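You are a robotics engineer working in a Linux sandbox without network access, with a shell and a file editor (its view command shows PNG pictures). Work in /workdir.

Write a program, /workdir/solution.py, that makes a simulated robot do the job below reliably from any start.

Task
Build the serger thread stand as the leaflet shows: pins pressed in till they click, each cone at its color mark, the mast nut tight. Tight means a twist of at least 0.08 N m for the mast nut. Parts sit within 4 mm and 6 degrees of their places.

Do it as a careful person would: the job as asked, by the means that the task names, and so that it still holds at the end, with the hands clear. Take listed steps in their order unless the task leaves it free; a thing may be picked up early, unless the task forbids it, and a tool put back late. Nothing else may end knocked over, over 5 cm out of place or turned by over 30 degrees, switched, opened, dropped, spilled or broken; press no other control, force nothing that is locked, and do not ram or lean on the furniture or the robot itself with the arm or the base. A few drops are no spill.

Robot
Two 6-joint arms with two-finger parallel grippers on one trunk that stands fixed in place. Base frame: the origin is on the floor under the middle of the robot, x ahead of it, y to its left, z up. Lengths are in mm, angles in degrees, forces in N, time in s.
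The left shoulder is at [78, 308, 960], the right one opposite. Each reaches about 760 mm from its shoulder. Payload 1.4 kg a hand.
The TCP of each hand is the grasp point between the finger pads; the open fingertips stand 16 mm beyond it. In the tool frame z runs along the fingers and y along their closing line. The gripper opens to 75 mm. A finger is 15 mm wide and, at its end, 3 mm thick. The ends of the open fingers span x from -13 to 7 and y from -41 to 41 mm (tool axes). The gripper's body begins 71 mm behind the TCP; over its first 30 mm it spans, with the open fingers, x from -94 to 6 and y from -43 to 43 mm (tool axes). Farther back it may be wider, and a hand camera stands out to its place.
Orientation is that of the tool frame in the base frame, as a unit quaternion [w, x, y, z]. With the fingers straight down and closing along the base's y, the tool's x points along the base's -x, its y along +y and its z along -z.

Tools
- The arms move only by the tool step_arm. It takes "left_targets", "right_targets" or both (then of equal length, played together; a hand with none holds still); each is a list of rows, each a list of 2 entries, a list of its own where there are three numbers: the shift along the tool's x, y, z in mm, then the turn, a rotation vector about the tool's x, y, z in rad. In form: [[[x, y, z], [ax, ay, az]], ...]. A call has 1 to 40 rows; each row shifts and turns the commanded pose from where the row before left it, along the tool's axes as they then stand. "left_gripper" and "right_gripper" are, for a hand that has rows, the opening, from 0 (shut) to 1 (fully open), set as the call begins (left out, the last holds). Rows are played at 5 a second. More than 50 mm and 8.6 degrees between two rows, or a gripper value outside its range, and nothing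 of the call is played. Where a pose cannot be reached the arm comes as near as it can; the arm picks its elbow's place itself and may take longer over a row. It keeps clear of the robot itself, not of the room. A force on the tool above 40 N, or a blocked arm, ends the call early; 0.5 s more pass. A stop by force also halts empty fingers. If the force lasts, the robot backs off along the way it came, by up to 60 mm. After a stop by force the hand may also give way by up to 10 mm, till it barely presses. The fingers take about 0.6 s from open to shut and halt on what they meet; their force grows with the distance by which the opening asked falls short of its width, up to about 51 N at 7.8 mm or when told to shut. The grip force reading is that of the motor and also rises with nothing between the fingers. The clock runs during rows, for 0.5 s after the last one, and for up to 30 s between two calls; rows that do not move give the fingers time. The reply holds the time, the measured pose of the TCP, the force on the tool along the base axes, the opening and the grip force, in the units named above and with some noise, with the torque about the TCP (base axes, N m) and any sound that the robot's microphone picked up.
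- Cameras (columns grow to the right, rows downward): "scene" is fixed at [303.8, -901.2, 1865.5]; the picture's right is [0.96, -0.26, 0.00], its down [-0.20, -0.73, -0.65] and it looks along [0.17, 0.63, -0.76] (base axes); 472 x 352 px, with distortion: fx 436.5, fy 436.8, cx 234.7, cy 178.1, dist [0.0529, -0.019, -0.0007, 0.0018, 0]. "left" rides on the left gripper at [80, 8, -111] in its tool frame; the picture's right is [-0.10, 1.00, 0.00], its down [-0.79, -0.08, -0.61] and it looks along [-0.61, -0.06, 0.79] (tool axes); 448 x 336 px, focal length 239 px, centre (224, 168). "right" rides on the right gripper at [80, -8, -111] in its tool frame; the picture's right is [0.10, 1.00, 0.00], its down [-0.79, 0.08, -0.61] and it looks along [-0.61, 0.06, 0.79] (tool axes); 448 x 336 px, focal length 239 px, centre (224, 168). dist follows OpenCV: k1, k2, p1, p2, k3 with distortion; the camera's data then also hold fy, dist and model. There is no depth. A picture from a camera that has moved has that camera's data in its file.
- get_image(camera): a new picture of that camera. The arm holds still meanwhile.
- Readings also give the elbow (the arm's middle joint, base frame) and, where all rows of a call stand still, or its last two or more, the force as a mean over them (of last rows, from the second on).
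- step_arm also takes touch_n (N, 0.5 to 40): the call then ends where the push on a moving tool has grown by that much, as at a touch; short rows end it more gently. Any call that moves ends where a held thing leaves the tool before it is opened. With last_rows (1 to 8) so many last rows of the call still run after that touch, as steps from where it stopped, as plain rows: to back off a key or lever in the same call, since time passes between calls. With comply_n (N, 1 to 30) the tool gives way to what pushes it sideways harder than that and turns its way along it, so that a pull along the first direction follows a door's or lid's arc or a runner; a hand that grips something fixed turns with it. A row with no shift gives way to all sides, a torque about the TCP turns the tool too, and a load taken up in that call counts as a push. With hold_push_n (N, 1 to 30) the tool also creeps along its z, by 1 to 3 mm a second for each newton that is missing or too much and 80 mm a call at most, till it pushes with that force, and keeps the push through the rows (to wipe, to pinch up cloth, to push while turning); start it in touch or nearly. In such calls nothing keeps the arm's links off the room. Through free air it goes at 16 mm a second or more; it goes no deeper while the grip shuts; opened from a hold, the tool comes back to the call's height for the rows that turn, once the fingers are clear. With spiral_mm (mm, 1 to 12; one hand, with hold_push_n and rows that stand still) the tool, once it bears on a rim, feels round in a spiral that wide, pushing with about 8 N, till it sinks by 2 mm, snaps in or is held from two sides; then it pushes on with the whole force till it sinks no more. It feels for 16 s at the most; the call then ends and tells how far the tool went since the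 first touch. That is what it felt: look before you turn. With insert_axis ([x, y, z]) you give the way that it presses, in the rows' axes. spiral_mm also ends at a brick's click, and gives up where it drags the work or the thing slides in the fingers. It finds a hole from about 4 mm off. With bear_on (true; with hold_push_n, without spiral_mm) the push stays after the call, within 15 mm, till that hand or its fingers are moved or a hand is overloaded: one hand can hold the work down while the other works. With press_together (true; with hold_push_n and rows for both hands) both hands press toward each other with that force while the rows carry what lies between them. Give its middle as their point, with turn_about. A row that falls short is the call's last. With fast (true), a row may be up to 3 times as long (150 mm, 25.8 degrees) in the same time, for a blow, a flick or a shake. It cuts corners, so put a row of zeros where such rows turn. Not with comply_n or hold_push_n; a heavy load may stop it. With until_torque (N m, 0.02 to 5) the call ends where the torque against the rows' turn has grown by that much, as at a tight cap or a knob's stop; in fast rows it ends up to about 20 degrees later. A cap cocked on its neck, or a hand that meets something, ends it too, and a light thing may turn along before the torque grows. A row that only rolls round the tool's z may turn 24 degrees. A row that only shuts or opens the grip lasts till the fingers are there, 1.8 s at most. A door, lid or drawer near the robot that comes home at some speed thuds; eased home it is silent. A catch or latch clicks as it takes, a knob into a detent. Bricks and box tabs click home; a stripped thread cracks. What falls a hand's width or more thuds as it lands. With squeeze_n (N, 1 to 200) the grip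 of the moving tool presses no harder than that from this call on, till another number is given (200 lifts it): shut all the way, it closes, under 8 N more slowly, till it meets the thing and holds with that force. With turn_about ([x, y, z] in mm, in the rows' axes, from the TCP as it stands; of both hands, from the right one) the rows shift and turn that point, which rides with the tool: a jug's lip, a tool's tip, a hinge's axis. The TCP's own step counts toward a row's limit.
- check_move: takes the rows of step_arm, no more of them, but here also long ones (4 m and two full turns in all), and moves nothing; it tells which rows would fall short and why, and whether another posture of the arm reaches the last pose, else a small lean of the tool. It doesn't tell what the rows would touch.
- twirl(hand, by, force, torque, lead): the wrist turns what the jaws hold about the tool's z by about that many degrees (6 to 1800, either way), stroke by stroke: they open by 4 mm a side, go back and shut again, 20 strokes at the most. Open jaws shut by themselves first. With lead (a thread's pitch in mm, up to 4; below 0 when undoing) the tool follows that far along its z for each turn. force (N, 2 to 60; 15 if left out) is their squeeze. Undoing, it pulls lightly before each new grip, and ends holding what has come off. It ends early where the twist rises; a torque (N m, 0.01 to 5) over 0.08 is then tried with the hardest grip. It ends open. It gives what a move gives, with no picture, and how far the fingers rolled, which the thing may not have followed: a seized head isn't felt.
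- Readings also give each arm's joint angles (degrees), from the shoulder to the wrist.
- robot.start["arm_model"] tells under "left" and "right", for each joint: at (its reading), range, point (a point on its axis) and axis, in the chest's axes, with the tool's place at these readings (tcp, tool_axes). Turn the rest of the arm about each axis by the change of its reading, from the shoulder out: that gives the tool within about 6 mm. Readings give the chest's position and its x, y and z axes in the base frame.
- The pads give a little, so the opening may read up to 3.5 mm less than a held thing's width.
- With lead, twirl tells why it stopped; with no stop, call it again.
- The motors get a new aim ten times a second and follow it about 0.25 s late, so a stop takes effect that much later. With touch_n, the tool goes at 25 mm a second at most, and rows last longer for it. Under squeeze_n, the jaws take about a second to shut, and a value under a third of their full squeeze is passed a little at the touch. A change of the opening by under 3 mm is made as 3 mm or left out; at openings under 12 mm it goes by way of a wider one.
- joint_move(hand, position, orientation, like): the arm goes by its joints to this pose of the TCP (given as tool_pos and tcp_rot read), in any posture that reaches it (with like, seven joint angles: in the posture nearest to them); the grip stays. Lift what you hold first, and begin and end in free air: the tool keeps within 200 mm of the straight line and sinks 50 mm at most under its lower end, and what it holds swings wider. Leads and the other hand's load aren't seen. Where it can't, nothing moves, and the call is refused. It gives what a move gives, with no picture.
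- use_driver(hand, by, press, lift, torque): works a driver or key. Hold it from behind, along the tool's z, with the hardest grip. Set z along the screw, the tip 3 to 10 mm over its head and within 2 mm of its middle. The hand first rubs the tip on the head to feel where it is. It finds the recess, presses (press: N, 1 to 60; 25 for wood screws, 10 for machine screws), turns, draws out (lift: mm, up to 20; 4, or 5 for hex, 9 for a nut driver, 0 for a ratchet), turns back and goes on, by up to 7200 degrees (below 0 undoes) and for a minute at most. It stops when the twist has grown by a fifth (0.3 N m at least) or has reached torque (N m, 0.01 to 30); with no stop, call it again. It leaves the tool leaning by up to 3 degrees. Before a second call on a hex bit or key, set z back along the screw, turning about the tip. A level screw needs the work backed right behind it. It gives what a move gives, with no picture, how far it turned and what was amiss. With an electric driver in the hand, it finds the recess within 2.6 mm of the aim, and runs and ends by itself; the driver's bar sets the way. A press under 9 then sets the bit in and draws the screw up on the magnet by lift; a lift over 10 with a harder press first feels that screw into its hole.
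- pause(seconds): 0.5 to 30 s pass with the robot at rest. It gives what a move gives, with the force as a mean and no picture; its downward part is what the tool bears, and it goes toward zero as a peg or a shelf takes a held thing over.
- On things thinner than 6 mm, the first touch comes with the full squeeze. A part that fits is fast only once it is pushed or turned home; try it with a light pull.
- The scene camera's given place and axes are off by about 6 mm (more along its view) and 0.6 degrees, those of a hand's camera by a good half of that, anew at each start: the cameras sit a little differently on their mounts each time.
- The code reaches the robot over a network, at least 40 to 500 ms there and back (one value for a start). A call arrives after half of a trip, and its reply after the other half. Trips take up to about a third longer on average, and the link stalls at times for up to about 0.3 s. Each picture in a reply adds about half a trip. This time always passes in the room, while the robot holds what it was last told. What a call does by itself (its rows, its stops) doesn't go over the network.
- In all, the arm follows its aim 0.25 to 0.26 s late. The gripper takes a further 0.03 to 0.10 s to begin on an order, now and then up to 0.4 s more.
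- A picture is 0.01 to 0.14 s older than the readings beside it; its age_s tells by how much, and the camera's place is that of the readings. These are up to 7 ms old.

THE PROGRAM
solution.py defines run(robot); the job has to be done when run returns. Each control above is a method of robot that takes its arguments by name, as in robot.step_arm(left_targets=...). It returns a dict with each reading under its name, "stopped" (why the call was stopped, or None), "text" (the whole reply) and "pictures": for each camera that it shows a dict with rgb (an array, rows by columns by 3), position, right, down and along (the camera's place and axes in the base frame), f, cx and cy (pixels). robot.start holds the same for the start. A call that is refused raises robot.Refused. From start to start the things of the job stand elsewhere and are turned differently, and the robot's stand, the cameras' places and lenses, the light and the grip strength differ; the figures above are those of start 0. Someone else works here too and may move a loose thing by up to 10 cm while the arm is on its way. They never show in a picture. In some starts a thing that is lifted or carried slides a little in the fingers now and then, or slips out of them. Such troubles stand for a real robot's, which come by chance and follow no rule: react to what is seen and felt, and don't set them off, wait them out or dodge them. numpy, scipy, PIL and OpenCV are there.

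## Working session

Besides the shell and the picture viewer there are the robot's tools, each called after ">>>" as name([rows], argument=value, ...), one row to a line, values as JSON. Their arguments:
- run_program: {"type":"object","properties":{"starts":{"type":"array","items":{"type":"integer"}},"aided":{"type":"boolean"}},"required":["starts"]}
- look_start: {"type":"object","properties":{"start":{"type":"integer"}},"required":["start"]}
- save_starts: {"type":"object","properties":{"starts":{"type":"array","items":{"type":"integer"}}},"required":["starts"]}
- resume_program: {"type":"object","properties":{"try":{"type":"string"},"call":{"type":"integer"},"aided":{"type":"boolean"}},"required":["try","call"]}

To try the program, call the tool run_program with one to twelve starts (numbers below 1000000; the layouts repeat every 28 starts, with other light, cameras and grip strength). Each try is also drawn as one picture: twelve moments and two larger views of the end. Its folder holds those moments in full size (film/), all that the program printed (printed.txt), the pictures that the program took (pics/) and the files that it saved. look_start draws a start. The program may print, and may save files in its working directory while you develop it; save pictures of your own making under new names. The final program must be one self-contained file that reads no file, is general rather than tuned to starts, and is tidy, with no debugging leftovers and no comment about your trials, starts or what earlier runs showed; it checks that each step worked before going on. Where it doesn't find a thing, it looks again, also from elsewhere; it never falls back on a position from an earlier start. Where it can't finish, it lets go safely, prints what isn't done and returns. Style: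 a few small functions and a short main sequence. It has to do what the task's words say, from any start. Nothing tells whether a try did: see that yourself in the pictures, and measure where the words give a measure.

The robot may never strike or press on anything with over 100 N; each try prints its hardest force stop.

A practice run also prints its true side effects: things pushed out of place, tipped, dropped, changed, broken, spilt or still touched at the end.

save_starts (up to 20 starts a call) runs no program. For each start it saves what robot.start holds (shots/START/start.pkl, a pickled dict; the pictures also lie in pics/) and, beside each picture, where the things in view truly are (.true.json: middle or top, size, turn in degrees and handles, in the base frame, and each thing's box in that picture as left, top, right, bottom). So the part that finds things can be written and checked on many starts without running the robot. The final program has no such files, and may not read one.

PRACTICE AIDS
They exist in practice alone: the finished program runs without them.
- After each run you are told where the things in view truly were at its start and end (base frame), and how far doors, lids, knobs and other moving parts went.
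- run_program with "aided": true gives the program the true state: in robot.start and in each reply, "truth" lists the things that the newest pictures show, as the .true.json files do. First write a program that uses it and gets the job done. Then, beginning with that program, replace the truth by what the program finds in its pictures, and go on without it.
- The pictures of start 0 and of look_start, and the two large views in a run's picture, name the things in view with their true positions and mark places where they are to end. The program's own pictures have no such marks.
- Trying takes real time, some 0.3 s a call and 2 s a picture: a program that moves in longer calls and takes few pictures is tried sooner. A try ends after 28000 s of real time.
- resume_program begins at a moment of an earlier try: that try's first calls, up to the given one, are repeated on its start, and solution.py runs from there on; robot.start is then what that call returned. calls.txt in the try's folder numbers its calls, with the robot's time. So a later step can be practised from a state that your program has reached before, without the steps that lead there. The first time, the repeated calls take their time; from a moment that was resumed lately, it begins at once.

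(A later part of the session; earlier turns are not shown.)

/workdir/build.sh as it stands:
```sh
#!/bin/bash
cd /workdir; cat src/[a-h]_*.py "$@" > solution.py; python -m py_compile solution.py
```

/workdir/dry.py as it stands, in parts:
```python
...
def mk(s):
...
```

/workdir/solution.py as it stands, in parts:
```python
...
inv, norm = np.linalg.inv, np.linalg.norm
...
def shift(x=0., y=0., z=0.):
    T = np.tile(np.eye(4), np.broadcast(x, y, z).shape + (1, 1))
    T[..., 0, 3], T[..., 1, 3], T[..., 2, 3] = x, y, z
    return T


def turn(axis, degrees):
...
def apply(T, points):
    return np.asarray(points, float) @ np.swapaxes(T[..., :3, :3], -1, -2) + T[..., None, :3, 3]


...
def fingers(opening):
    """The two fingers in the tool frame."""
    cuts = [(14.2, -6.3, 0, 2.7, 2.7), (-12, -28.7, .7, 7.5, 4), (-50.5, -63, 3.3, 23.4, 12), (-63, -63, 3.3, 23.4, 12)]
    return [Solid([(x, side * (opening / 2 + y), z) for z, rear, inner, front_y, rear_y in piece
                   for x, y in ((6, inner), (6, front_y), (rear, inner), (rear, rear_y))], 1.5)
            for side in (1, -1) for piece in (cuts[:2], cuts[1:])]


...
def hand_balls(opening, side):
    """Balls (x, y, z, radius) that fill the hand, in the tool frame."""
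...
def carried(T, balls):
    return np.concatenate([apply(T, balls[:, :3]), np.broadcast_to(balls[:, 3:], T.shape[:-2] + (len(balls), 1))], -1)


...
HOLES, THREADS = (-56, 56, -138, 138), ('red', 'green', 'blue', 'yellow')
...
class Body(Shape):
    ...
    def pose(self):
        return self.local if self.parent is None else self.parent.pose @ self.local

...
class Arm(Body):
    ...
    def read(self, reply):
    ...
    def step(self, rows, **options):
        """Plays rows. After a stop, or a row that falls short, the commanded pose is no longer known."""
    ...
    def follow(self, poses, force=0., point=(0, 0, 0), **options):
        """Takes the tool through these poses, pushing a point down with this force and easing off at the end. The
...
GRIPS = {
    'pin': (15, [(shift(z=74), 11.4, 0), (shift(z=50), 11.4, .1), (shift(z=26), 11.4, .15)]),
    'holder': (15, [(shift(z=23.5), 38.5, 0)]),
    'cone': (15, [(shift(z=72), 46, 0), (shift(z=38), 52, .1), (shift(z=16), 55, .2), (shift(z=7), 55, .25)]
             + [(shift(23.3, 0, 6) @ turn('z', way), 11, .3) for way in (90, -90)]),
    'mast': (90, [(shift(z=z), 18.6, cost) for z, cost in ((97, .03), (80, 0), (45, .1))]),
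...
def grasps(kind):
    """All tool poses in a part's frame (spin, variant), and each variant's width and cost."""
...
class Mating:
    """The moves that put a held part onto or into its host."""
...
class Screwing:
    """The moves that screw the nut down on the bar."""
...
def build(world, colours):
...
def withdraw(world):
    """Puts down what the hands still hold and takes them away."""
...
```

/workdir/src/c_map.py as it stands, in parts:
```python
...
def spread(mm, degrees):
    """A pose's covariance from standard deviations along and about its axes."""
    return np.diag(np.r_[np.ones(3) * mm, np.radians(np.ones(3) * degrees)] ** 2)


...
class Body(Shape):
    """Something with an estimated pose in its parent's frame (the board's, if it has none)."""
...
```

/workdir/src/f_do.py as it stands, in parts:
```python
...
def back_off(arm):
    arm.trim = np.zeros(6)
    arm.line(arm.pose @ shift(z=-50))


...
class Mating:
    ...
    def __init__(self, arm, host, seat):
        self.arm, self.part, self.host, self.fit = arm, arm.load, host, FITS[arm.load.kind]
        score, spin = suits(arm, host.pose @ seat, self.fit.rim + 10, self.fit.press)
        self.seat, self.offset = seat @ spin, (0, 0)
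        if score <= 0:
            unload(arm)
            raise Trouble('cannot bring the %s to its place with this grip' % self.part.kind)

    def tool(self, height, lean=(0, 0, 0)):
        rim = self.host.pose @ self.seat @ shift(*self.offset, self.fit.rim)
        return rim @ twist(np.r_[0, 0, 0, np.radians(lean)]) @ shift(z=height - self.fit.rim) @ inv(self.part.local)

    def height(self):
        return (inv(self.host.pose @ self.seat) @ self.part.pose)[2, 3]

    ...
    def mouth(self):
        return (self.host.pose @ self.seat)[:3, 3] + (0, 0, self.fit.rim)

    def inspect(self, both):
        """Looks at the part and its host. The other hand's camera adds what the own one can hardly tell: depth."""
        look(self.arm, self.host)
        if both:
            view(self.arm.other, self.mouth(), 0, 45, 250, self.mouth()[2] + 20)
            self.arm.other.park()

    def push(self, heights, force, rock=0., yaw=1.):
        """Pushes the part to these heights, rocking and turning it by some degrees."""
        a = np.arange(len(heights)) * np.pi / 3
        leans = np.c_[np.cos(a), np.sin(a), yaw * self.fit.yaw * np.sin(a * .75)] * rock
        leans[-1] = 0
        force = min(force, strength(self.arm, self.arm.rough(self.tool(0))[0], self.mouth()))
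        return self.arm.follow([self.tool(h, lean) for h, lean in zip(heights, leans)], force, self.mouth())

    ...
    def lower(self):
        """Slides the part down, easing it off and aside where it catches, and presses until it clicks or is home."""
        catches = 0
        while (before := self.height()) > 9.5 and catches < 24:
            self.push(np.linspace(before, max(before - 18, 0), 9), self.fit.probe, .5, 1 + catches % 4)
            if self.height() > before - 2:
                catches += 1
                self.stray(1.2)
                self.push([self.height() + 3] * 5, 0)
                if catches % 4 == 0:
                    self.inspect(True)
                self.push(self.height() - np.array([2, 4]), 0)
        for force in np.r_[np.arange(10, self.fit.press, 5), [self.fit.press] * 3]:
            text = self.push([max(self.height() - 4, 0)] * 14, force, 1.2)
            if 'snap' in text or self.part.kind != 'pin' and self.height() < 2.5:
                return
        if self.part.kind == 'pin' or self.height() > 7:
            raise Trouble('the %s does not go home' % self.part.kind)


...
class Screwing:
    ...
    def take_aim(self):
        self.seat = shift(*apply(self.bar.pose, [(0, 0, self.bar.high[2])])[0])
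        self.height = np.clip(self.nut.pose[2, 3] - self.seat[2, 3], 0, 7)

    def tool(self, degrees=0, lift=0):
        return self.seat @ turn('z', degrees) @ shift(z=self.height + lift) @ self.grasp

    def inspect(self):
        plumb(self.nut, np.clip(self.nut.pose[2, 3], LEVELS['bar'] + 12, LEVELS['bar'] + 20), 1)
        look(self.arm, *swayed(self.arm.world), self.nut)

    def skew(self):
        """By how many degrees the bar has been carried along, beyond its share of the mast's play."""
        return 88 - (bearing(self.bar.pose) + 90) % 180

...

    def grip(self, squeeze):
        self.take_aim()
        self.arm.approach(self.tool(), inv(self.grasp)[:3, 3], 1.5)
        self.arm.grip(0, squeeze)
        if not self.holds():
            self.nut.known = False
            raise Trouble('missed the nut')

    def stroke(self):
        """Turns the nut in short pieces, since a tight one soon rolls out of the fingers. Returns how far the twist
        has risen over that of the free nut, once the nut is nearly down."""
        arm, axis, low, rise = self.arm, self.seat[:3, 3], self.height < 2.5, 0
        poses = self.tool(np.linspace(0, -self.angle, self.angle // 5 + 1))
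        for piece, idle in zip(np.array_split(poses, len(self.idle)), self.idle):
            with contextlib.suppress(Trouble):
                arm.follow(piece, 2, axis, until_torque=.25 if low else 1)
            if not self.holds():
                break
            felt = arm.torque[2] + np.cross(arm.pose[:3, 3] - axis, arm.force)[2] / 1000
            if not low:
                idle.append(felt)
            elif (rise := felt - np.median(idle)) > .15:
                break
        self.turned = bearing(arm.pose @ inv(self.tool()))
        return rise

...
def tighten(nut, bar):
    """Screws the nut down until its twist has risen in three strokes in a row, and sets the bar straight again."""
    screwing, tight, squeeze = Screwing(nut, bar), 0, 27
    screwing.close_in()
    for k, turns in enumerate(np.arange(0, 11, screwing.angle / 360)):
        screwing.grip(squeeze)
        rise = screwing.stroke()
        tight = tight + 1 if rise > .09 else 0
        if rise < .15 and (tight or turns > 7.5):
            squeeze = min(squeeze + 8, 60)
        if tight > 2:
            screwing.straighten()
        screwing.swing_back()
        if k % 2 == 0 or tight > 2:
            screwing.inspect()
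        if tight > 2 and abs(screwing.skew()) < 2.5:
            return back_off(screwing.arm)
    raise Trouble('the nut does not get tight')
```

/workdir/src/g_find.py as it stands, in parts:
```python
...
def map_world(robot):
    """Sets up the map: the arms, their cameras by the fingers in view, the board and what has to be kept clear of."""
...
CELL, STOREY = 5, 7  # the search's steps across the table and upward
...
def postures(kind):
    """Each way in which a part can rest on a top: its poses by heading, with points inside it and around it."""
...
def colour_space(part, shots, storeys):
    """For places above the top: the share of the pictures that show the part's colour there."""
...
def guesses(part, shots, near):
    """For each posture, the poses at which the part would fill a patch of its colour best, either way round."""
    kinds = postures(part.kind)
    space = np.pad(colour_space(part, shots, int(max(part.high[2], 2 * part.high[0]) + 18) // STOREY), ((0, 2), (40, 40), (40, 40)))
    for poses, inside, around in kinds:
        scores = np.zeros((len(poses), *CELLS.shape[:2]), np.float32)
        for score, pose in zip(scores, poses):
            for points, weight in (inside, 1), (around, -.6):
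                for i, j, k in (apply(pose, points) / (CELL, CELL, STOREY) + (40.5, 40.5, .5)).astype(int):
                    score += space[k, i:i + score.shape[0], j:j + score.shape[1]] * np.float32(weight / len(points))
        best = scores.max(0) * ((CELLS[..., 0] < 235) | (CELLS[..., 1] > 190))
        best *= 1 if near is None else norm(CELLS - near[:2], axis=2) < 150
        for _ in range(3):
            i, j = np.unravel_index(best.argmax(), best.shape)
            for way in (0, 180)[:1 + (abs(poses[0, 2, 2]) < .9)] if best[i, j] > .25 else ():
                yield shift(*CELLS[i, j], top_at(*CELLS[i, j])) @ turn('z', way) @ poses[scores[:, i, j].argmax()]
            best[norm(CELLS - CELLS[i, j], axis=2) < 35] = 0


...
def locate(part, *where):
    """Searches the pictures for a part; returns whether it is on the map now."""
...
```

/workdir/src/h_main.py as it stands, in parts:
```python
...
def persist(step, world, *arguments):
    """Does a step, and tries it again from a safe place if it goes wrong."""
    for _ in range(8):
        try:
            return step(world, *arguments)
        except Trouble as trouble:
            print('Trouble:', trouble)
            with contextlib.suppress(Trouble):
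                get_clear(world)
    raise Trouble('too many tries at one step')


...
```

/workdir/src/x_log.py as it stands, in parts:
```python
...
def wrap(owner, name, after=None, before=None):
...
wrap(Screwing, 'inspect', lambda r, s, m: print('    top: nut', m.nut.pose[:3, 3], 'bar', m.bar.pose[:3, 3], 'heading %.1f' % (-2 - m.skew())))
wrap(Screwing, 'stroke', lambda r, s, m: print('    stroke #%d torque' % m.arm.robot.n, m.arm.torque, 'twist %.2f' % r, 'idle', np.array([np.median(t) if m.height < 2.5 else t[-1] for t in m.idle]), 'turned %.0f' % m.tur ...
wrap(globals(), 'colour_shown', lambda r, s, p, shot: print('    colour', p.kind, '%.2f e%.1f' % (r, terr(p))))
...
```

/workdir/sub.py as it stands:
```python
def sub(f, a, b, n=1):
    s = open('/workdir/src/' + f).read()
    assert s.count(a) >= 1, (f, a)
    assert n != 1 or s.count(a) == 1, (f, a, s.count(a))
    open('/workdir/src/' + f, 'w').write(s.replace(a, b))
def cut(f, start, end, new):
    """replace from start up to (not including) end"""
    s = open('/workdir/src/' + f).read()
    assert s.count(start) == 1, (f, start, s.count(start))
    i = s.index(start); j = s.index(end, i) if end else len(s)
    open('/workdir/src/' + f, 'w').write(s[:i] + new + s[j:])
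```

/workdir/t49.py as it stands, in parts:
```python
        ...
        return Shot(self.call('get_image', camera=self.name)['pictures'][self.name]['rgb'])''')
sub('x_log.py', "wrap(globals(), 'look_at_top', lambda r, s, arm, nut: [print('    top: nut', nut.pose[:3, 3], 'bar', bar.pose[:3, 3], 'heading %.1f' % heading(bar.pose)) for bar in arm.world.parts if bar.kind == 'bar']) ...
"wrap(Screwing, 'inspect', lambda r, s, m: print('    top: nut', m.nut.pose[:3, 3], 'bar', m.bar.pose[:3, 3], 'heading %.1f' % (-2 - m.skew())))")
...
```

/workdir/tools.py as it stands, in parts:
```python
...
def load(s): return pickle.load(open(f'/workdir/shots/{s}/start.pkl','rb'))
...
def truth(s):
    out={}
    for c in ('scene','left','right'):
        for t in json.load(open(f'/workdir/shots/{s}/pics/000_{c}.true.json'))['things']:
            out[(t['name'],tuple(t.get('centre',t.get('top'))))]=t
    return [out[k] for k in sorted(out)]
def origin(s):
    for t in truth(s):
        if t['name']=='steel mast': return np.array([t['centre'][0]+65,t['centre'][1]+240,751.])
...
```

```bash
cd /workdir && export OMP_NUM_THREADS=1 OPENBLAS_NUM_THREADS=1 && python3 - <<'E'
import solution as S, numpy as np
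tools,w,c=S.grasps('nut')
cor=np.vstack([s.corners for s in S.fingers(27)])
for t,cc in zip(tools[0],c):
    if t[2,2]<-.3:
        p=S.apply(t,cor); k=p[:,2].argmin()
        b=S.carried(t,S.hand_balls(27,1))
        print(t[:3,3].round(1),t[:3,2].round(2),'xz %.2f'%t[2,0],'lowest %.1f'%p[k,2],cor[k],'balls %.1f'%(b[:,2]-b[:,3]).min(),cc)
E
```

```text
[ 0.  0. 10.] [ 0.95  0.   -0.31] xz -0.95 lowest -0.1 [ 6.  13.5 14.2] balls -66.6 0.0
[ 0.  0. 10.] [ 0.91  0.   -0.41] xz -0.91 lowest -1.3 [ 6.  13.5 14.2] balls -52.0 0.0
[ 0.  0. 10.] [ 0.87  0.   -0.5 ] xz -0.87 lowest -2.3 [ 6.  13.5 14.2] balls -37.0 0.0
[ 0.  0. 10.] [ 0.81  0.   -0.59] xz -0.81 lowest -3.2 [ 6.  13.5 14.2] balls -21.8 0.0
[ 0.  0. 10.] [ 0.74  0.   -0.67] xz -0.74 lowest -4.0 [ 6.  13.5 14.2] balls -6.6 0.0
[ 0.  0. 10.] [ 0.67  0.   -0.74] xz -0.67 lowest -4.6 [ 6.  13.5 14.2] balls -4.7 0.0
[ 0.  0. 10.] [ 0.59  0.   -0.81] xz -0.59 lowest -5.0 [ 6.  13.5 14.2] balls -5.2 0.0
[ 0.  0. 10.] [ 0.5   0.   -0.87] xz -0.50 lowest -5.3 [ 6.  13.5 14.2] balls -5.5 0.0
[ 0.  0. 10.] [ 0.41  0.   -0.91] xz -0.41 lowest -5.4 [ 6.  13.5 14.2] balls -5.7 0.0
[ 0.  0. 10.] [ 0.31  0.   -0.95] xz -0.31 lowest -5.4 [ 6.  13.5 14.2] balls -5.7 0.0
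[ 0.  0. 10.] [ 0.21  0.   -0.98] xz -0.21 lowest -5.1 [ 6.  13.5 14.2] balls -5.6 0.0
[ 0.  0. 10.] [ 0.1   0.   -0.99] xz -0.10 lowest -4.7 [ 6.  13.5 14.2] balls -5.4 0.0
[ 0.  0. 10.] [ 0.  0. -1.] xz -0.00 lowest -4.2 [ 6.  13.5 14.2] balls -5.0 0.0
[ 0.  0. 10.] [-0.1   0.   -0.99] xz 0.10 lowest -4.8 [-6.3 13.5 14.2] balls -5.5 0.0
[ 0.  0. 10.] [-0.21  0.   -0.98] xz 0.21 lowest -5.2 [-6.3 13.5 14.2] balls -5.9 0.0
[ 0.  0. 10.] [-0.31  0.   -0.95] xz 0.31 lowest -5.5 [-6.3 13.5 14.2] balls -6.2 0.0
[ 0.  0. 10.] [-0.41  0.   -0.91] xz 0.41 lowest -5.5 [-6.3 13.5 14.2] balls -6.3 0.0
[ 0.  0. 10.] [-0.5   0.   -0.87] xz 0.50 lowest -5.4 [-6.3 13.5 14.2] balls -6.2 0.0
[ 0.  0. 10.] [-0.59  0.   -0.81] xz 0.59 lowest -5.2 [-6.3 13.5 14.2] balls -6.0 0.0
[ 0.  0. 10.] [-0.67  0.   -0.74] xz 0.67 lowest -4.8 [-6.3 13.5 14.2] balls -5.6 0.0
[ 0.  0. 10.] [-0.74  0.   -0.67] xz 0.74 lowest -4.2 [-6.3 13.5 14.2] balls -16.9 0.0
[ 0.  0. 10.] [-0.81  0.   -0.59] xz 0.81 lowest -11.3 [-63.   16.8 -50.5] balls -28.2 0.0
[ 0.  0. 10.] [-0.87  0.   -0.5 ] xz 0.87 lowest -19.3 [-63.   16.8 -50.5] balls -39.3 0.0
[ 0.  0. 10.] [-0.91  0.   -0.41] xz 0.91 lowest -27.0 [-63.   16.8 -50.5] balls -50.0 0.0
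[ 0.  0. 10.] [-0.95  0.   -0.31] xz 0.95 lowest -34.3 [-63.   16.8 -50.5] balls -60.2 0.0
[-5.7  0.  11.9] [ 0.95  0.   -0.31] xz -0.95 lowest 1.8 [ 6.  13.5 14.2] balls -64.8 0.075
[-5.5  0.  12.4] [ 0.91  0.   -0.41] xz -0.91 lowest 1.2 [ 6.  13.5 14.2] balls -49.5 0.075
[-5.2  0.  13. ] [ 0.87  0.   -0.5 ] xz -0.87 lowest 0.7 [ 6.  13.5 14.2] balls -34.0 0.075
[-4.9  0.  13.5] [ 0.81  0.   -0.59] xz -0.81 lowest 0.3 [ 6.  13.5 14.2] balls -18.3 0.075
[-4.5  0.  14. ] [ 0.74  0.   -0.67] xz -0.74 lowest 0.1 [ 6.  13.5 14.2] balls -2.6 0.075
[-4.   0.  14.5] [ 0.67  0.   -0.74] xz -0.67 lowest -0.1 [ 6.  13.5 14.2] balls -0.2 0.075
[-3.5  0.  14.9] [ 0.59  0.   -0.81] xz -0.59 lowest -0.2 [ 6.  13.5 14.2] balls -0.3 0.075
[-3.   0.  15.2] [ 0.5   0.   -0.87] xz -0.50 lowest -0.1 [ 6.  13.5 14.2] balls -0.3 0.075
[-2.4  0.  15.5] [ 0.41  0.   -0.91] xz -0.41 lowest 0.1 [ 6.  13.5 14.2] balls -0.2 0.075
[-1.9  0.  15.7] [ 0.31  0.   -0.95] xz -0.31 lowest 0.3 [ 6.  13.5 14.2] balls -0.0 0.075
[-1.2  0.  15.9] [ 0.21  0.   -0.98] xz -0.21 lowest 0.7 [ 6.  13.5 14.2] balls 0.2 0.075
[-0.6  0.  16. ] [ 0.1   0.   -0.99] xz -0.10 lowest 1.2 [ 6.  13.5 14.2] balls 0.6 0.075
[-0.  0. 16.] [ 0.  0. -1.] xz -0.00 lowest 1.8 [ 6.  13.5 14.2] balls 1.0 0.075
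[ 0.6  0.  16. ] [-0.1   0.   -0.99] xz 0.10 lowest 1.2 [-6.3 13.5 14.2] balls 0.4 0.075
[ 1.2  0.  15.9] [-0.21  0.   -0.98] xz 0.21 lowest 0.7 [-6.3 13.5 14.2] balls -0.1 0.075
[ 1.9  0.  15.7] [-0.31  0.   -0.95] xz 0.31 lowest 0.3 [-6.3 13.5 14.2] balls -0.5 0.075
[ 2.4  0.  15.5] [-0.41  0.   -0.91] xz 0.41 lowest -0.1 [-6.3 13.5 14.2] balls -0.8 0.075
[ 3.   0.  15.2] [-0.5   0.   -0.87] xz 0.50 lowest -0.3 [-6.3 13.5 14.2] balls -1.0 0.075
[ 3.5  0.  14.9] [-0.59  0.   -0.81] xz 0.59 lowest -0.3 [-6.3 13.5 14.2] balls -1.1 0.075
[ 4.   0.  14.5] [-0.67  0.   -0.74] xz 0.67 lowest -0.3 [-6.3 13.5 14.2] balls -1.1 0.075
[ 4.5  0.  14. ] [-0.74  0.   -0.67] xz 0.74 lowest -0.2 [-6.3 13.5 14.2] balls -12.9 0.075
[ 4.9  0.  13.5] [-0.81  0.   -0.59] xz 0.81 lowest -7.8 [-63.   16.8 -50.5] balls -24.7 0.075
[ 5.2  0.  13. ] [-0.87  0.   -0.5 ] xz 0.87 lowest -16.3 [-63.   16.8 -50.5] balls -36.3 0.075
[ 5.5  0.  12.4] [-0.91  0.   -0.41] xz 0.91 lowest -24.6 [-63.   16.8 -50.5] balls -47.5 0.075
[ 5.7  0.  11.9] [-0.95  0.   -0.31] xz 0.95 lowest -32.5 [-63.   16.8 -50.5] balls -58.4 0.075
[-10.5   0.   13.4] [ 0.95  0.   -0.31] xz -0.95 lowest 3.3 [ 6.  13.5 14.2] balls -63.2 0.1375
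[-10.    0.   14.5] [ 0.91  0.   -0.41] xz -0.91 lowest 3.2 [ 6.  13.5 14.2] balls -47.5 0.1375
[-9.5  0.  15.5] [ 0.87  0.   -0.5 ] xz -0.87 lowest 3.2 [ 6.  13.5 14.2] balls -31.5 0.1375
[-8.9  0.  16.5] [ 0.81  0.   -0.59] xz -0.81 lowest 3.3 [ 6.  13.5 14.2] balls -15.3 0.1375
[-8.2  0.  17.4] [ 0.74  0.   -0.67] xz -0.74 lowest 3.4 [ 6.  13.5 14.2] balls 0.7 0.1375
[-7.4  0.  18.2] [ 0.67  0.   -0.74] xz -0.67 lowest 3.6 [ 6.  13.5 14.2] balls 3.5 0.1375
[-6.5  0.  18.9] [ 0.59  0.   -0.81] xz -0.59 lowest 3.9 [ 6.  13.5 14.2] balls 3.7 0.1375
[-5.5  0.  19.5] [ 0.5   0.   -0.87] xz -0.50 lowest 4.2 [ 6.  13.5 14.2] balls 4.0 0.1375
[-4.5  0.  20. ] [ 0.41  0.   -0.91] xz -0.41 lowest 4.6 [ 6.  13.5 14.2] balls 4.4 0.1375
[-3.4  0.  20.5] [ 0.31  0.   -0.95] xz -0.31 lowest 5.1 [ 6.  13.5 14.2] balls 4.7 0.1375
[-2.3  0.  20.8] [ 0.21  0.   -0.98] xz -0.21 lowest 5.6 [ 6.  13.5 14.2] balls 5.1 0.1375
[-1.1  0.  20.9] [ 0.1   0.   -0.99] xz -0.10 lowest 6.2 [ 6.  13.5 14.2] balls 5.6 0.1375
[-0.  0. 21.] [ 0.  0. -1.] xz -0.00 lowest 6.8 [ 6.  13.5 14.2] balls 6.0 0.1375
[ 1.1  0.  20.9] [-0.1   0.   -0.99] xz 0.10 lowest 6.2 [-6.3 13.5 14.2] balls 5.4 0.1375
[ 2.3  0.  20.8] [-0.21  0.   -0.98] xz 0.21 lowest 5.6 [-6.3 13.5 14.2] balls 4.8 0.1375
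[ 3.4  0.  20.5] [-0.31  0.   -0.95] xz 0.31 lowest 5.0 [-6.3 13.5 14.2] balls 4.3 0.1375
[ 4.5  0.  20. ] [-0.41  0.   -0.91] xz 0.41 lowest 4.5 [-6.3 13.5 14.2] balls 3.8 0.1375
[ 5.5  0.  19.5] [-0.5   0.   -0.87] xz 0.50 lowest 4.1 [-6.3 13.5 14.2] balls 3.3 0.1375
[ 6.5  0.  18.9] [-0.59  0.   -0.81] xz 0.59 lowest 3.7 [-6.3 13.5 14.2] balls 2.9 0.1375
[ 7.4  0.  18.2] [-0.67  0.   -0.74] xz 0.67 lowest 3.4 [-6.3 13.5 14.2] balls 2.6 0.1375
[ 8.2  0.  17.4] [-0.74  0.   -0.67] xz 0.74 lowest 3.2 [-6.3 13.5 14.2] balls -9.6 0.1375
[ 8.9  0.  16.5] [-0.81  0.   -0.59] xz 0.81 lowest -4.8 [-63.   16.8 -50.5] balls -21.8 0.1375
[ 9.5  0.  15.5] [-0.87  0.   -0.5 ] xz 0.87 lowest -13.8 [-63.   16.8 -50.5] balls -33.8 0.1375
[10.   0.  14.5] [-0.91  0.   -0.41] xz 0.91 lowest -22.5 [-63.   16.8 -50.5] balls -45.5 0.1375
[10.5  0.  13.4] [-0.95  0.   -0.31] xz 0.95 lowest -30.9 [-63.   16.8 -50.5] balls -56.8 0.1375
```

```bash
cd /workdir && cat runs/03[2789]_*/printed.txt runs/041*/printed.txt | grep -A1 "snap" | grep push | sed -E 's/.*with ([0-9]+):.*/\1/' | sort -n | uniq -c; grep -h -B4 -A1 "snap" runs/041_start383/printed.txt | cut -c1-200 | head -30; head -5 runs/041_start383/calls.txt | cut -c1-300; grep -c snap runs/041_start383/calls.txt; grep -h Trouble runs/03[2789]_*/printed.txt runs/041*/printed.txt | sort | uniq -c | sort -rn
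```

```text
     13 10
     77 15
     30 20
    hover [-0.  0.] [ 0.34  1.78 18.36  0.17 -0.14  0.42] calls 3 trim [ 0.04  0.02 -0.39  0.23  0.01 -0.07]
    push #85 to 10.0 with 0: [-0.19  1.52 11.3   0.01  0.04  0.41] F [-0.7  0.5  1.4] open 10.4
    push #86 to 5.5 with 7: [-0.62  0.6   6.14 -0.19 -0.02  0.09] F [ 0.5 -1.6 -0.2] open 10.4
    push #87 to 2.1 with 10: [-0.39  1.23  4.82 -0.05 -0.04  0.23] F [ 1.1 -1.   3.3] open 10.4
      #88 step_arm: None | heard: snap
    push #88 to 0.8 with 15: [-0.45  0.79  0.34 -0.22  0.14  0.38] F [-6.3  4.9 -2.6] open 10.4
--
    push #148 to 10.0 with 0: [-0.12  0.46 10.46 -0.15 -0.16  0.24] F [ 0.5 -0.5  0.9] open 10.4
    push #149 to 5.5 with 7: [-0.32  0.07  6.64  0.21 -0.13  0.25] F [ 2.4 -1.   0.6] open 10.4
    push #150 to 2.6 with 10: [-0.28  0.41  5.35  0.09 -0.49  0.25] F [-1.7  0.8  1.5] open 10.4
    push #151 to 1.3 with 15: [-0.47 -0.48  3.97 -0.16 -0.27  0.36] F [-1.3  0.3  0.1] open 10.4
      #152 step_arm: None | heard: snap
    push #152 to 0.0 with 20: [-0.23 -0.14  0.97 -0.04 -0.26  0.4 ] F [ 2.5 -2.4  1.2] open 10.4
--
    hover [-0.81  0.96] [-1.    1.14 17.24 -0.1   0.01  0.11] calls 2 trim [ 0.06  0.21 -0.46 -0.11  0.23  0.2 ]
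    push #218 to 10.0 with 0: [ 1.08  1.03 11.9  -0.17 -0.18  0.14] F [ 1.3 -2.5  1.9] open 11.2
    push #219 to 5.5 with 7: [ 1.29 -0.32  6.68 -0.3  -0.52 -0.05] F [ 6.4 -8.1  0.2] open 11.2
    push #220 to 2.7 with 10: [ 1.68 -0.61  5.47 -0.25 -0.37 -0.01] F [ 5.5 -6.5  0.6] open 11.2
      #221 step_arm: None | heard: snap
    push #221 to 1.5 with 15: [ 1.06 -0.38  0.5  -0.4  -0.24  0.26] F [-0.6  0.2  0.5] open 11.2
--
    hover [ 0.06 -0.17] [ 0.03 -0.3  15.95 -0.32 -0.14 -0.2 ] calls 2 trim [-0.01  0.1  -0.46  0.11  0.25 -0.02]
    push #268 to 10.0 with 0: [-0.2   1.52 10.95  0.21  0.04  0.24] F [ 4.4 -1.4  4. ] open 10.4
    push #269 to 5.5 with 7: [-0.31  0.68  5.47  0.09  0.01  0.36] F [ 3.  -0.3  0.9] open 10.4
    push #270 to 1.5 with 10: [-0.49  0.65  3.77  0.29  0.19  0.26] F [-4.3  1.9 -0.5] open 10.4
      #271 step_arm: None | heard: snap
    push #271 to 0.0 with 15: [-0.48 -0.04 -0.11 -0.02 -0.02  0.37] F [-0.1 -0.1  0.9] open 10.4
1 2.3 s joint_move
2 2.4 s check_move
3 5.9 s step_arm
4 6.8 s joint_move
5 6.9 s check_move
0
      8 Trouble: the cone has moved
      7 Trouble: no place to put the cone down
      6 Trouble: the holder has moved
      3 Trouble: the nut has moved
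      2 Trouble: the pin does not go home
      2 Trouble: the nut does not get tight
      1 Trouble: the right arm was stopped: stopped in row 8 (right hand): the force on the tool passed its limit at 40 N (the readings are from after the stop); the commanded pose is now the measured one
      1 Trouble: the right arm was stopped: stopped in row 6 (right hand): the held thing left the tool; the commanded pose is now the measured one
      1 Trouble: the right arm was stopped: stopped in row 5 (right hand): the held thing left the tool; the commanded pose is now the measured one
      1 Trouble: the left arm was stopped: stopped in row 6 (left hand): the held thing left the tool; the commanded pose is now the measured one
      1 Trouble: the left arm was stopped: stopped in row 5 (left hand): the held thing left the tool; the commanded pose is now the measured one
      1 Trouble: the left arm was stopped: its hand is empty
      1 Trouble: the bar has moved
      1 Trouble: no place to put the nut down
      1 Trouble: no free way for the right arm
      1 Trouble: missed the nut
      1 Trouble: cannot make out the scene round the cone
      1 Trouble: cannot bring the nut to its place with this grip
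```

```bash
cd /workdir && cp -r src old/src10 && cat > t50.py <<'E'
from sub import sub
f='f_do.py'
sub(f,"self.seat, self.offset = seat @ spin, (0, 0)","self.seat, self.offset, self.clicked = seat @ spin, (0, 0), False")
sub(f,"        return self.arm.follow([self.tool(h, lean) for h, lean in zip(heights, leans)], force, self.mouth())",
      "        self.clicked |= 'snap' in self.arm.follow(list(map(self.tool, heights, leans)), force, self.mouth())")
sub(f,"""            text = self.push([max(self.height() - 4, 0)] * 14, force, 1.2)
            if 'snap' in text or self.part.kind != 'pin' and self.height() < 2.5:""",
"""            self.push([max(self.height() - 4, 0)] * 14, force, 1.2)
            if self.clicked or self.part.kind != 'pin' and self.height() < 2.5:""")
sub(f,"""    def grip(self, squeeze):
        self.take_aim()
""","""    def grip(self, squeeze):
""")
sub(f,'''    def stroke(self):
        """Turns the nut in short pieces, since a tight one soon rolls out of the fingers. Returns how far the twist
        has risen over that of the free nut, once the nut is nearly down."""
        arm, axis, low, rise = self.arm, self.seat[:3, 3], self.height < 2.5, 0''',
'''    def stroke(self, low):
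        """Turns the nut in short pieces, since a tight one soon rolls out of the fingers. Once the nut is low, returns
        how far the twist has risen over that of the free nut."""
        arm, axis, rise = self.arm, self.seat[:3, 3], 0''')
sub(f,"rise = screwing.stroke()","rise = screwing.stroke(low=screwing.height < 2.5 or turns > 5.5)")
sub(f,"""            screwing.inspect()
        if tight > 2 and abs(screwing.skew()) < 2.5:
            return back_off(screwing.arm)""","""            screwing.inspect()
            screwing.take_aim()
        if tight > (2 if screwing.height < 1 else 4) and abs(screwing.skew()) < 2.5:
            print('The nut stands %.1f mm over the bar and holds a twist of %.2f N m.' % (screwing.height, rise))
            return back_off(screwing.arm)""")
sub(f,'"""Screws the nut down until its twist has risen in three strokes in a row, and sets the bar straight again."""',
      '"""Screws the nut down until its twist has risen in several strokes in a row, and sets the bar straight again."""')
sub('x_log.py',"wrap(Screwing, 'stroke', lambda r, s, m: ","wrap(Screwing, 'stroke', lambda r, s, m, **k: ")
E
python3 t50.py && ./build.sh && python3 -m pyflakes solution.py; cat dry.py | head -80; awk 'length>130' solution.py | wc -l; wc solution.py
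```

```text
import lib, types
from lib import *
class Fake:
    class Refused(Exception): pass
    def __init__(s,start):
        s.start=start; s.r=dict(start); s.r.update(stopped=None,text='snap'); s.rows=0
    def put(s,n,T):
        x,y,z,w=Rotation.from_matrix(T[:3,:3]).as_quat(); s.r[n+'_tool_pos']=T[:3,3].tolist(); s.r[n+'_tcp_rot']=[w,x,y,z]
    def joint_move(s,**k): return s.r
    def pause(s,**k): return s.r
    def check_move(s,**k): return {'text':''}
    def step_arm(s,**k):
        for a in s.w.arms:
            if a.name+'_targets' in k:
                T=a.reading; s.rows+=len(k[a.name+'_targets'])
                for r in k[a.name+'_targets']: T=T@twist(np.r_[r[0],r[1]])
                s.put(a.name,T)
                if a.name+'_gripper' in k: s.r[a.name+'_opening']=k[a.name+'_gripper']*75 or a.span-1
        return s.r
def mk(s):
    r=Fake(tl.load(s)); o=tl.origin(s); w,_=map_world(r); r.w=w; w.trunk.local=shift(*-o)
    for a in w.arms: a.error*=0; a.nudge(0)
    w.parts+=[Body(w,'pin',shift(*xy,2),spread(0,0)) for xy in RACK]+[Body(w,k,shift(*xy),spread(0,0)) for k,xy in BLOCKS.items()]
    cols=iter(np.random.default_rng(s).permutation(THREADS))
    for t in sorted(tl.truth(s),key=lambda t:t['name']=='mast nut'):
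        k=NAMES.get(t['name'])
        if k in (None,'pin','extension','mast'): continue
        h=Shape(SHAPES[k]).high[2]; c=t['centre']-o
        T=shift(*c)@turn('z',t['yaw']+90 if k=='bar' else 0)
        if k=='cone' and t['tilt']>5: T=T@turn('z',t['yaw']%180-90)
        if t['tilt']>5: T=T@(turn('y',t['tilt']) if c[0]>170 else turn('x',t['tilt']))
        w.parts.append(Body(w,k,T@shift(z=-h/2),spread(0,0)))
        if k=='cone': w.parts[-1].colour=str(next(cols))
    return w
lib.LAG=LAG*0; lib.GIVE=GIVE
lib.look=lambda arm,*l: types.SimpleNamespace(pose=arm.camera.pose)
lib.watch=lambda *a:None
def engage(m):
    m.arm.travel(m.tool(m.fit.rim+25)); m.arm.line(m.tool(m.fit.rim+4))
    if m.part.kind in('bar','nut'):
        OUT.append('v%d'%(view(m.arm.other,m.mouth(),0,45,250,m.mouth()[2]+20) is not None)); m.arm.other.park()
Mating.engage=engage; Mating.lower=lambda m:m.arm.line(m.tool(0))
def search(p,*h):
    OUT.append('c%d%d'%(len(circle(p,300,150)),len(circle(p,150,35)))); p.known=True
lib.search=search
def tighten(nut,bar):
    seat=shift(*nut.pose[:3,3]); (arm,g,_),a=plan_strokes(nut,seat); arm.other.park(); arm.travel(seat@shift(z=12)@g@shift(z=-45)); OUT.append('t%d/%.1f'%(a,g[2,2]))
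lib.tighten=tighten
wrap_f=lib.fetch
def fetch(p,how):
    OUT.append('%s%.0f%s'%(p.kind[0],how.score*100,'>' if how.second else '')); return wrap_f(p,how)
lib.fetch=fetch
_pd=lib.put_down
def put_down(a,r): OUT.append('R'); return _pd(a,r)
lib.put_down=put_down
_sz=lib.seize
def seize(g,p):
    _sz(g,p); ok=next(([h] for h in (None,0,180,45,-45,135,-135,90,-90) for r in rests(p,h) if suits(g.arm,r,30)[0]>0),'NOREST')
    if ok!=[None]: OUT.append(str(ok))
lib.seize=seize
_fr=Arm.free; NF=[0]
def free(a,*r): NF[0]+=1; NF[1:]=[r[-1]]; return _fr(a,*r)
Arm.free=free
_tv=Arm.travel
def travel(a,T):
    NF[0]=0
    try: return _tv(a,T)
    finally:
        if NF[1]<26: OUT.append('!%d/%d'%(NF[0],NF[1]))
Arm.travel=travel
if __name__=='__main__':
  for s in map(int,sys.argv[1:]):
    OUT=[]; w=mk(s); t0=time.time(); lib.print=lambda *a:OUT.append('[%s]'%' '.join(map(str,a)))
    try: build(w,THREADS); withdraw(w)
    except Trouble as t: OUT.append('FAIL %s'%t)
    print(s,len(w.parts),'%.0fs'%(time.time()-t0),' '.join(OUT),flush=True)
3
 1697 10847 82403 solution.py
python3.13: No module named pyflakes
```

```bash
cd /workdir && export OMP_NUM_THREADS=1 OPENBLAS_NUM_THREADS=1 && cat lib.py | head -20; cat > dry2.py <<'E'
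import lib
real=(lib.Mating.engage, lib.Mating.lower, lib.tighten)
import dry
from dry import *
lib.Mating.engage, lib.Mating.lower, lib.tighten = real
N=[0]
_s=lib.Screwing.stroke
def stroke(m, low):
    N[0]+=1
    m.nut.local=m.nut.local@shift(z=-min(.3,m.nut.pose[2,3]-m.seat[2,3]))
    if m.nut.pose[2,3]-m.seat[2,3]<.05:
        for n in ('left','right'): m.arm.robot.r[n+'_wrist_torque']=[0,0,.35]
    r=_s(m,low); print(N[0],low,'%.1f %.2f'%(m.height,r),end='; '); return r
lib.Screwing.stroke=stroke
dry.OUT=[]; w=mk(int(sys.argv[1])); lib.build(w,THREADS); lib.withdraw(w); print(dry.OUT)
E
timeout 550 python3 dry2.py 1; awk 'length>130' solution.py
```

```text
import sys,time,json
exec(''.join(open('/workdir/src/'+f).read() for f in ('a_geo.py','b_shapes.py','c_map.py','d_arm.py','e_plan.py','f_do.py','g_find.py','h_main.py','x_dbg.py')))
import tools as tl
def ck(folder,n):
    class U(pickle.Unpickler):
        def persistent_load(self, k): return None if k == 'robot' else globals()[k[6:]]
    return U(open('/workdir/runs/%s/ck%04d.pkl' % (folder, n), 'rb')).load()[0]
def setpic(arm,folder,n,opening=None):
    fn=sorted([f for f in glob.glob('/workdir/runs/%s/pics/*.json'%folder) if '/000_' not in f and 'true' not in f],key=lambda f:int(f.split('/')[-1].split('_')[0]))[n]; assert arm.name in fn
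    c=json.load(open(fn))
    C=shift(*c['position']); C[:3,:3]=Rotation.from_matrix(np.c_[c['right'],c['down'],c['along']]).as_matrix()
    along, right = unit(np.array([-80, -8. * arm.side, 104])), unit(np.array([-8. * arm.side, 80, 0]))
    mount = shift(80, 8 * arm.side, -111); mount[:3, :3] = np.c_[right, np.cross(along, right), along]
    T=C@inv(mount); x,y,z,w=Rotation.from_matrix(T[:3,:3]).as_quat(); n_=arm.name
    arm.read({n_+'_tcp_rot':[w,x,y,z],n_+'_tool_pos':T[:3,3],n_+'_contact_force':[0,0,0],n_+'_joint angles':0,n_+'_wrist_torque':0,n_+'_opening':opening or arm.opening})
    return Shot(np.array(Image.open(fn[:-4]+'png'))[...,:3])
1 False 5.7 0.00; 2 False 5.4 0.00; 3 False 5.4 0.00; 4 False 4.8 0.00; 5 False 4.8 0.00; 6 False 4.2 0.00; 7 False 4.2 0.00; 8 False 3.6 0.00; 9 False 3.6 0.00; 10 False 3.0 0.00; 11 False 3.0 0.00; 12 True 2.4 0.00; 13 True 2.4 -0.00; 14 True 1.8 -0.00; 15 True 1.8 -0.00; 16 True 1.2 -0.00; 17 True 1.2 -0.00; 18 True 0.6 0.00; 19 True 0.6 0.37; 20 True 0.0 0.37; 21 True 0.0 0.37; The nut stands 0.0 mm over the bar and holds a twist of 0.37 N m.
['p83', 'NOREST', 'p98', 'NOREST', 'p81', 'NOREST', 'p97', 'NOREST', 'h96', 'h89', 'h92', 'h79', 'R', 'h97', 'c92', 'c96', 'c79', 'c96', 'm93', 'NOREST', '!259/25', 'e91', 'NOREST', 'b36>', 'NOREST', 'c44', 'n72']
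            draws = np.vstack([best, best[self.random.integers(len(best), size=count)] + size * self.random.normal(size=(count, 6))])
        found.append((turn('z', np.arange(0, GRIPS[kind][0] if ray[2] else 360, step)) @ pose, points[depth < -2.5][:40], around[:40]))
    space = np.pad(colour_space(part, shots, int(max(part.high[2], 2 * part.high[0]) + 18) // STOREY), ((0, 2), (40, 40), (40, 40)))
```

```bash
cd /workdir && python3 - <<'E'
import ast,re,collections
src=open('solution.py').read(); tree=ast.parse(src)
names=collections.Counter(re.findall(r'[A-Za-z_]\w*',re.sub(r'"""[\s\S]*?"""|#.*','',src)))
defs=set()
for n in ast.walk(tree):
    if isinstance(n,(ast.FunctionDef,ast.ClassDef)): defs.add(n.name)
    if isinstance(n,ast.Name) and isinstance(n.ctx,ast.Store): defs.add(n.id)
    if isinstance(n,ast.Attribute) and isinstance(n.ctx,ast.Store): defs.add(n.attr)
    if isinstance(n,ast.arg): defs.add(n.arg)
print('once:',[d for d in defs if names[d]<2])
for f in ast.walk(tree):
    if isinstance(f,ast.FunctionDef):
        st={n.id for n in ast.walk(f) if isinstance(n,ast.Name) and isinstance(n.ctx,ast.Store)}|{a.arg for a in f.args.args}
        ld={n.id for n in ast.walk(f) if isinstance(n,ast.Name) and isinstance(n.ctx,ast.Load)}
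        if st-ld-{'_','self'}: print(f.name,st-ld-{'_','self'})
print(max((f.end_lineno-f.lineno,f.name) for f in ast.walk(tree) if isinstance(f,ast.FunctionDef)))
E
grep -nE "truth|open\(|pickle|start[0-9]|print\(" solution.py
```

```text
once: []
(26, 'fit')
1312:            print('The nut stands %.1f mm over the bar and holds a twist of %.2f N m.' % (screwing.height, rise))
1633:            print('Trouble:', trouble)
1691:        return print('Nothing is done:', trouble)
1694:        print('The stand is built.')
1696:        print('Gave up: %s. Not in place or not tight: %s.' % (trouble, ', '.join(p.kind for p in world.parts if not p.done)))
```

```bash
cd /workdir && export OMP_NUM_THREADS=1 OPENBLAS_NUM_THREADS=1 && cat > t51.py <<'E'
from sub import sub
sub('c_map.py',"            draws = np.vstack([best, best[self.random.integers(len(best), size=count)] + size * self.random.normal(size=(count, 6))])",
"""            parents = best[self.random.integers(len(best), size=count)]
            draws = np.vstack([best, parents + size * self.random.normal(size=(count, 6))])""")
sub('g_find.py',"        found.append((turn('z', np.arange(0, GRIPS[kind][0] if ray[2] else 360, step)) @ pose, points[depth < -2.5][:40], around[:40]))",
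"""        headings = np.arange(0, GRIPS[kind][0] if ray[2] else 360, step)
        found.append((turn('z', headings) @ pose, points[depth < -2.5][:40], around[:40]))""")
sub('g_find.py',"""    kinds = postures(part.kind)
    space = np.pad(colour_space(part, shots, int(max(part.high[2], 2 * part.high[0]) + 18) // STOREY), ((0, 2), (40, 40), (40, 40)))
    for poses, inside, around in kinds:""",
"""    storeys = int(max(part.high[2], 2 * part.high[0]) + 18) // STOREY
    space = np.pad(colour_space(part, shots, storeys), ((0, 2), (40, 40), (40, 40)))
    for poses, inside, around in postures(part.kind):""")
sub('h_main.py',"""            return step(world, *arguments)
        except Trouble as trouble:""","""            return step(world, *arguments)
        except (Trouble, ValueError) as trouble:""")
E
python3 t51.py && ./build.sh && cat > chk3.py <<'E'
import solution as S, tools as tl, numpy as np, types
r=types.SimpleNamespace(start=tl.load(1))
w,shots=S.map_world(r)
print(len(shots), np.linalg.inv(w.trunk.pose)[:3,3], tl.origin(1))
for kind,col in (('cone','red'),('holder','white')):
    p=S.Body(w,kind,S.shift(),S.spread(0,0)); p.colour=col; w.parts.append(p)
    print(S.locate(p,shots), p.pose[:3,3]+tl.origin(1))
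print([(t['name'],t['centre']) for t in tl.truth(1) if 'cone' in t['name']])
E
python3 chk3.py; tail -130 solution.py | head -30; cp solution.py old/final_v1.py
```

```text
2 [513.08988159 -20.72081373 751.75343113] [515. -20. 751.]
False [515. -20. 751.]
False [ 391.8382535  -340.42141502  751.51014892]
[('cone holder', [388.0, -344.0, 768.0]), ('cone holder', [530.0, -275.0, 768.0]), ('cone holder', [620.0, -275.0, 768.0]), ('cone holder', [711.0, -370.0, 763.0]), ('serger cone', [523.0, 263.0, 803.0]), ('serger cone', [528.0, 342.0, 803.0]), ('serger cone', [615.0, 233.0, 803.0]), ('serger cone', [656.0, 323.0, 803.0])]
        tried = []
        for _, pose in candidates(part, survey(part.world, vary)):
            if len(tried) < 3 and all(norm((pose - other)[:3, 3]) > 80 for other in tried):
                tried.append(pose)
                yield pose


def search(part, *hints):
    """Finds a part that is not on the map. The nut is then seen from close by, to tell which way up it is."""
    last = part.pose
    for place in places(part):
        part.local = place
        shots = circle(part, 300, 150)
        if locate(part, shots, place[:3, 3], (last, *hints)) and part.kind == 'nut':
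            close = circle(part, 150, 35)
            locate(part, close + shots * (len(close) < 2), part.pose[:3, 3], [part.pose])
            if sum(bore_shows(part, shot) for shot in close) < 0:
                part.local = part.pose @ shift(z=part.high[2]) @ turn('x', 180)
        if part.known:
            part.steady = norm((part.pose - last)[:3, 3]) < 5
            return
    part.local = last
    raise Trouble('cannot find the ' + part.kind)


# ---------------------------------------------------------------- the job

def take_stock(world, shots):
    """Puts the parts on the map; returns the colours of the marks."""
    racked = [('pin', shift(*xy, 2)) for xy in RACK] + [(kind, shift(*xy)) for kind, xy in BLOCKS.items()]
```

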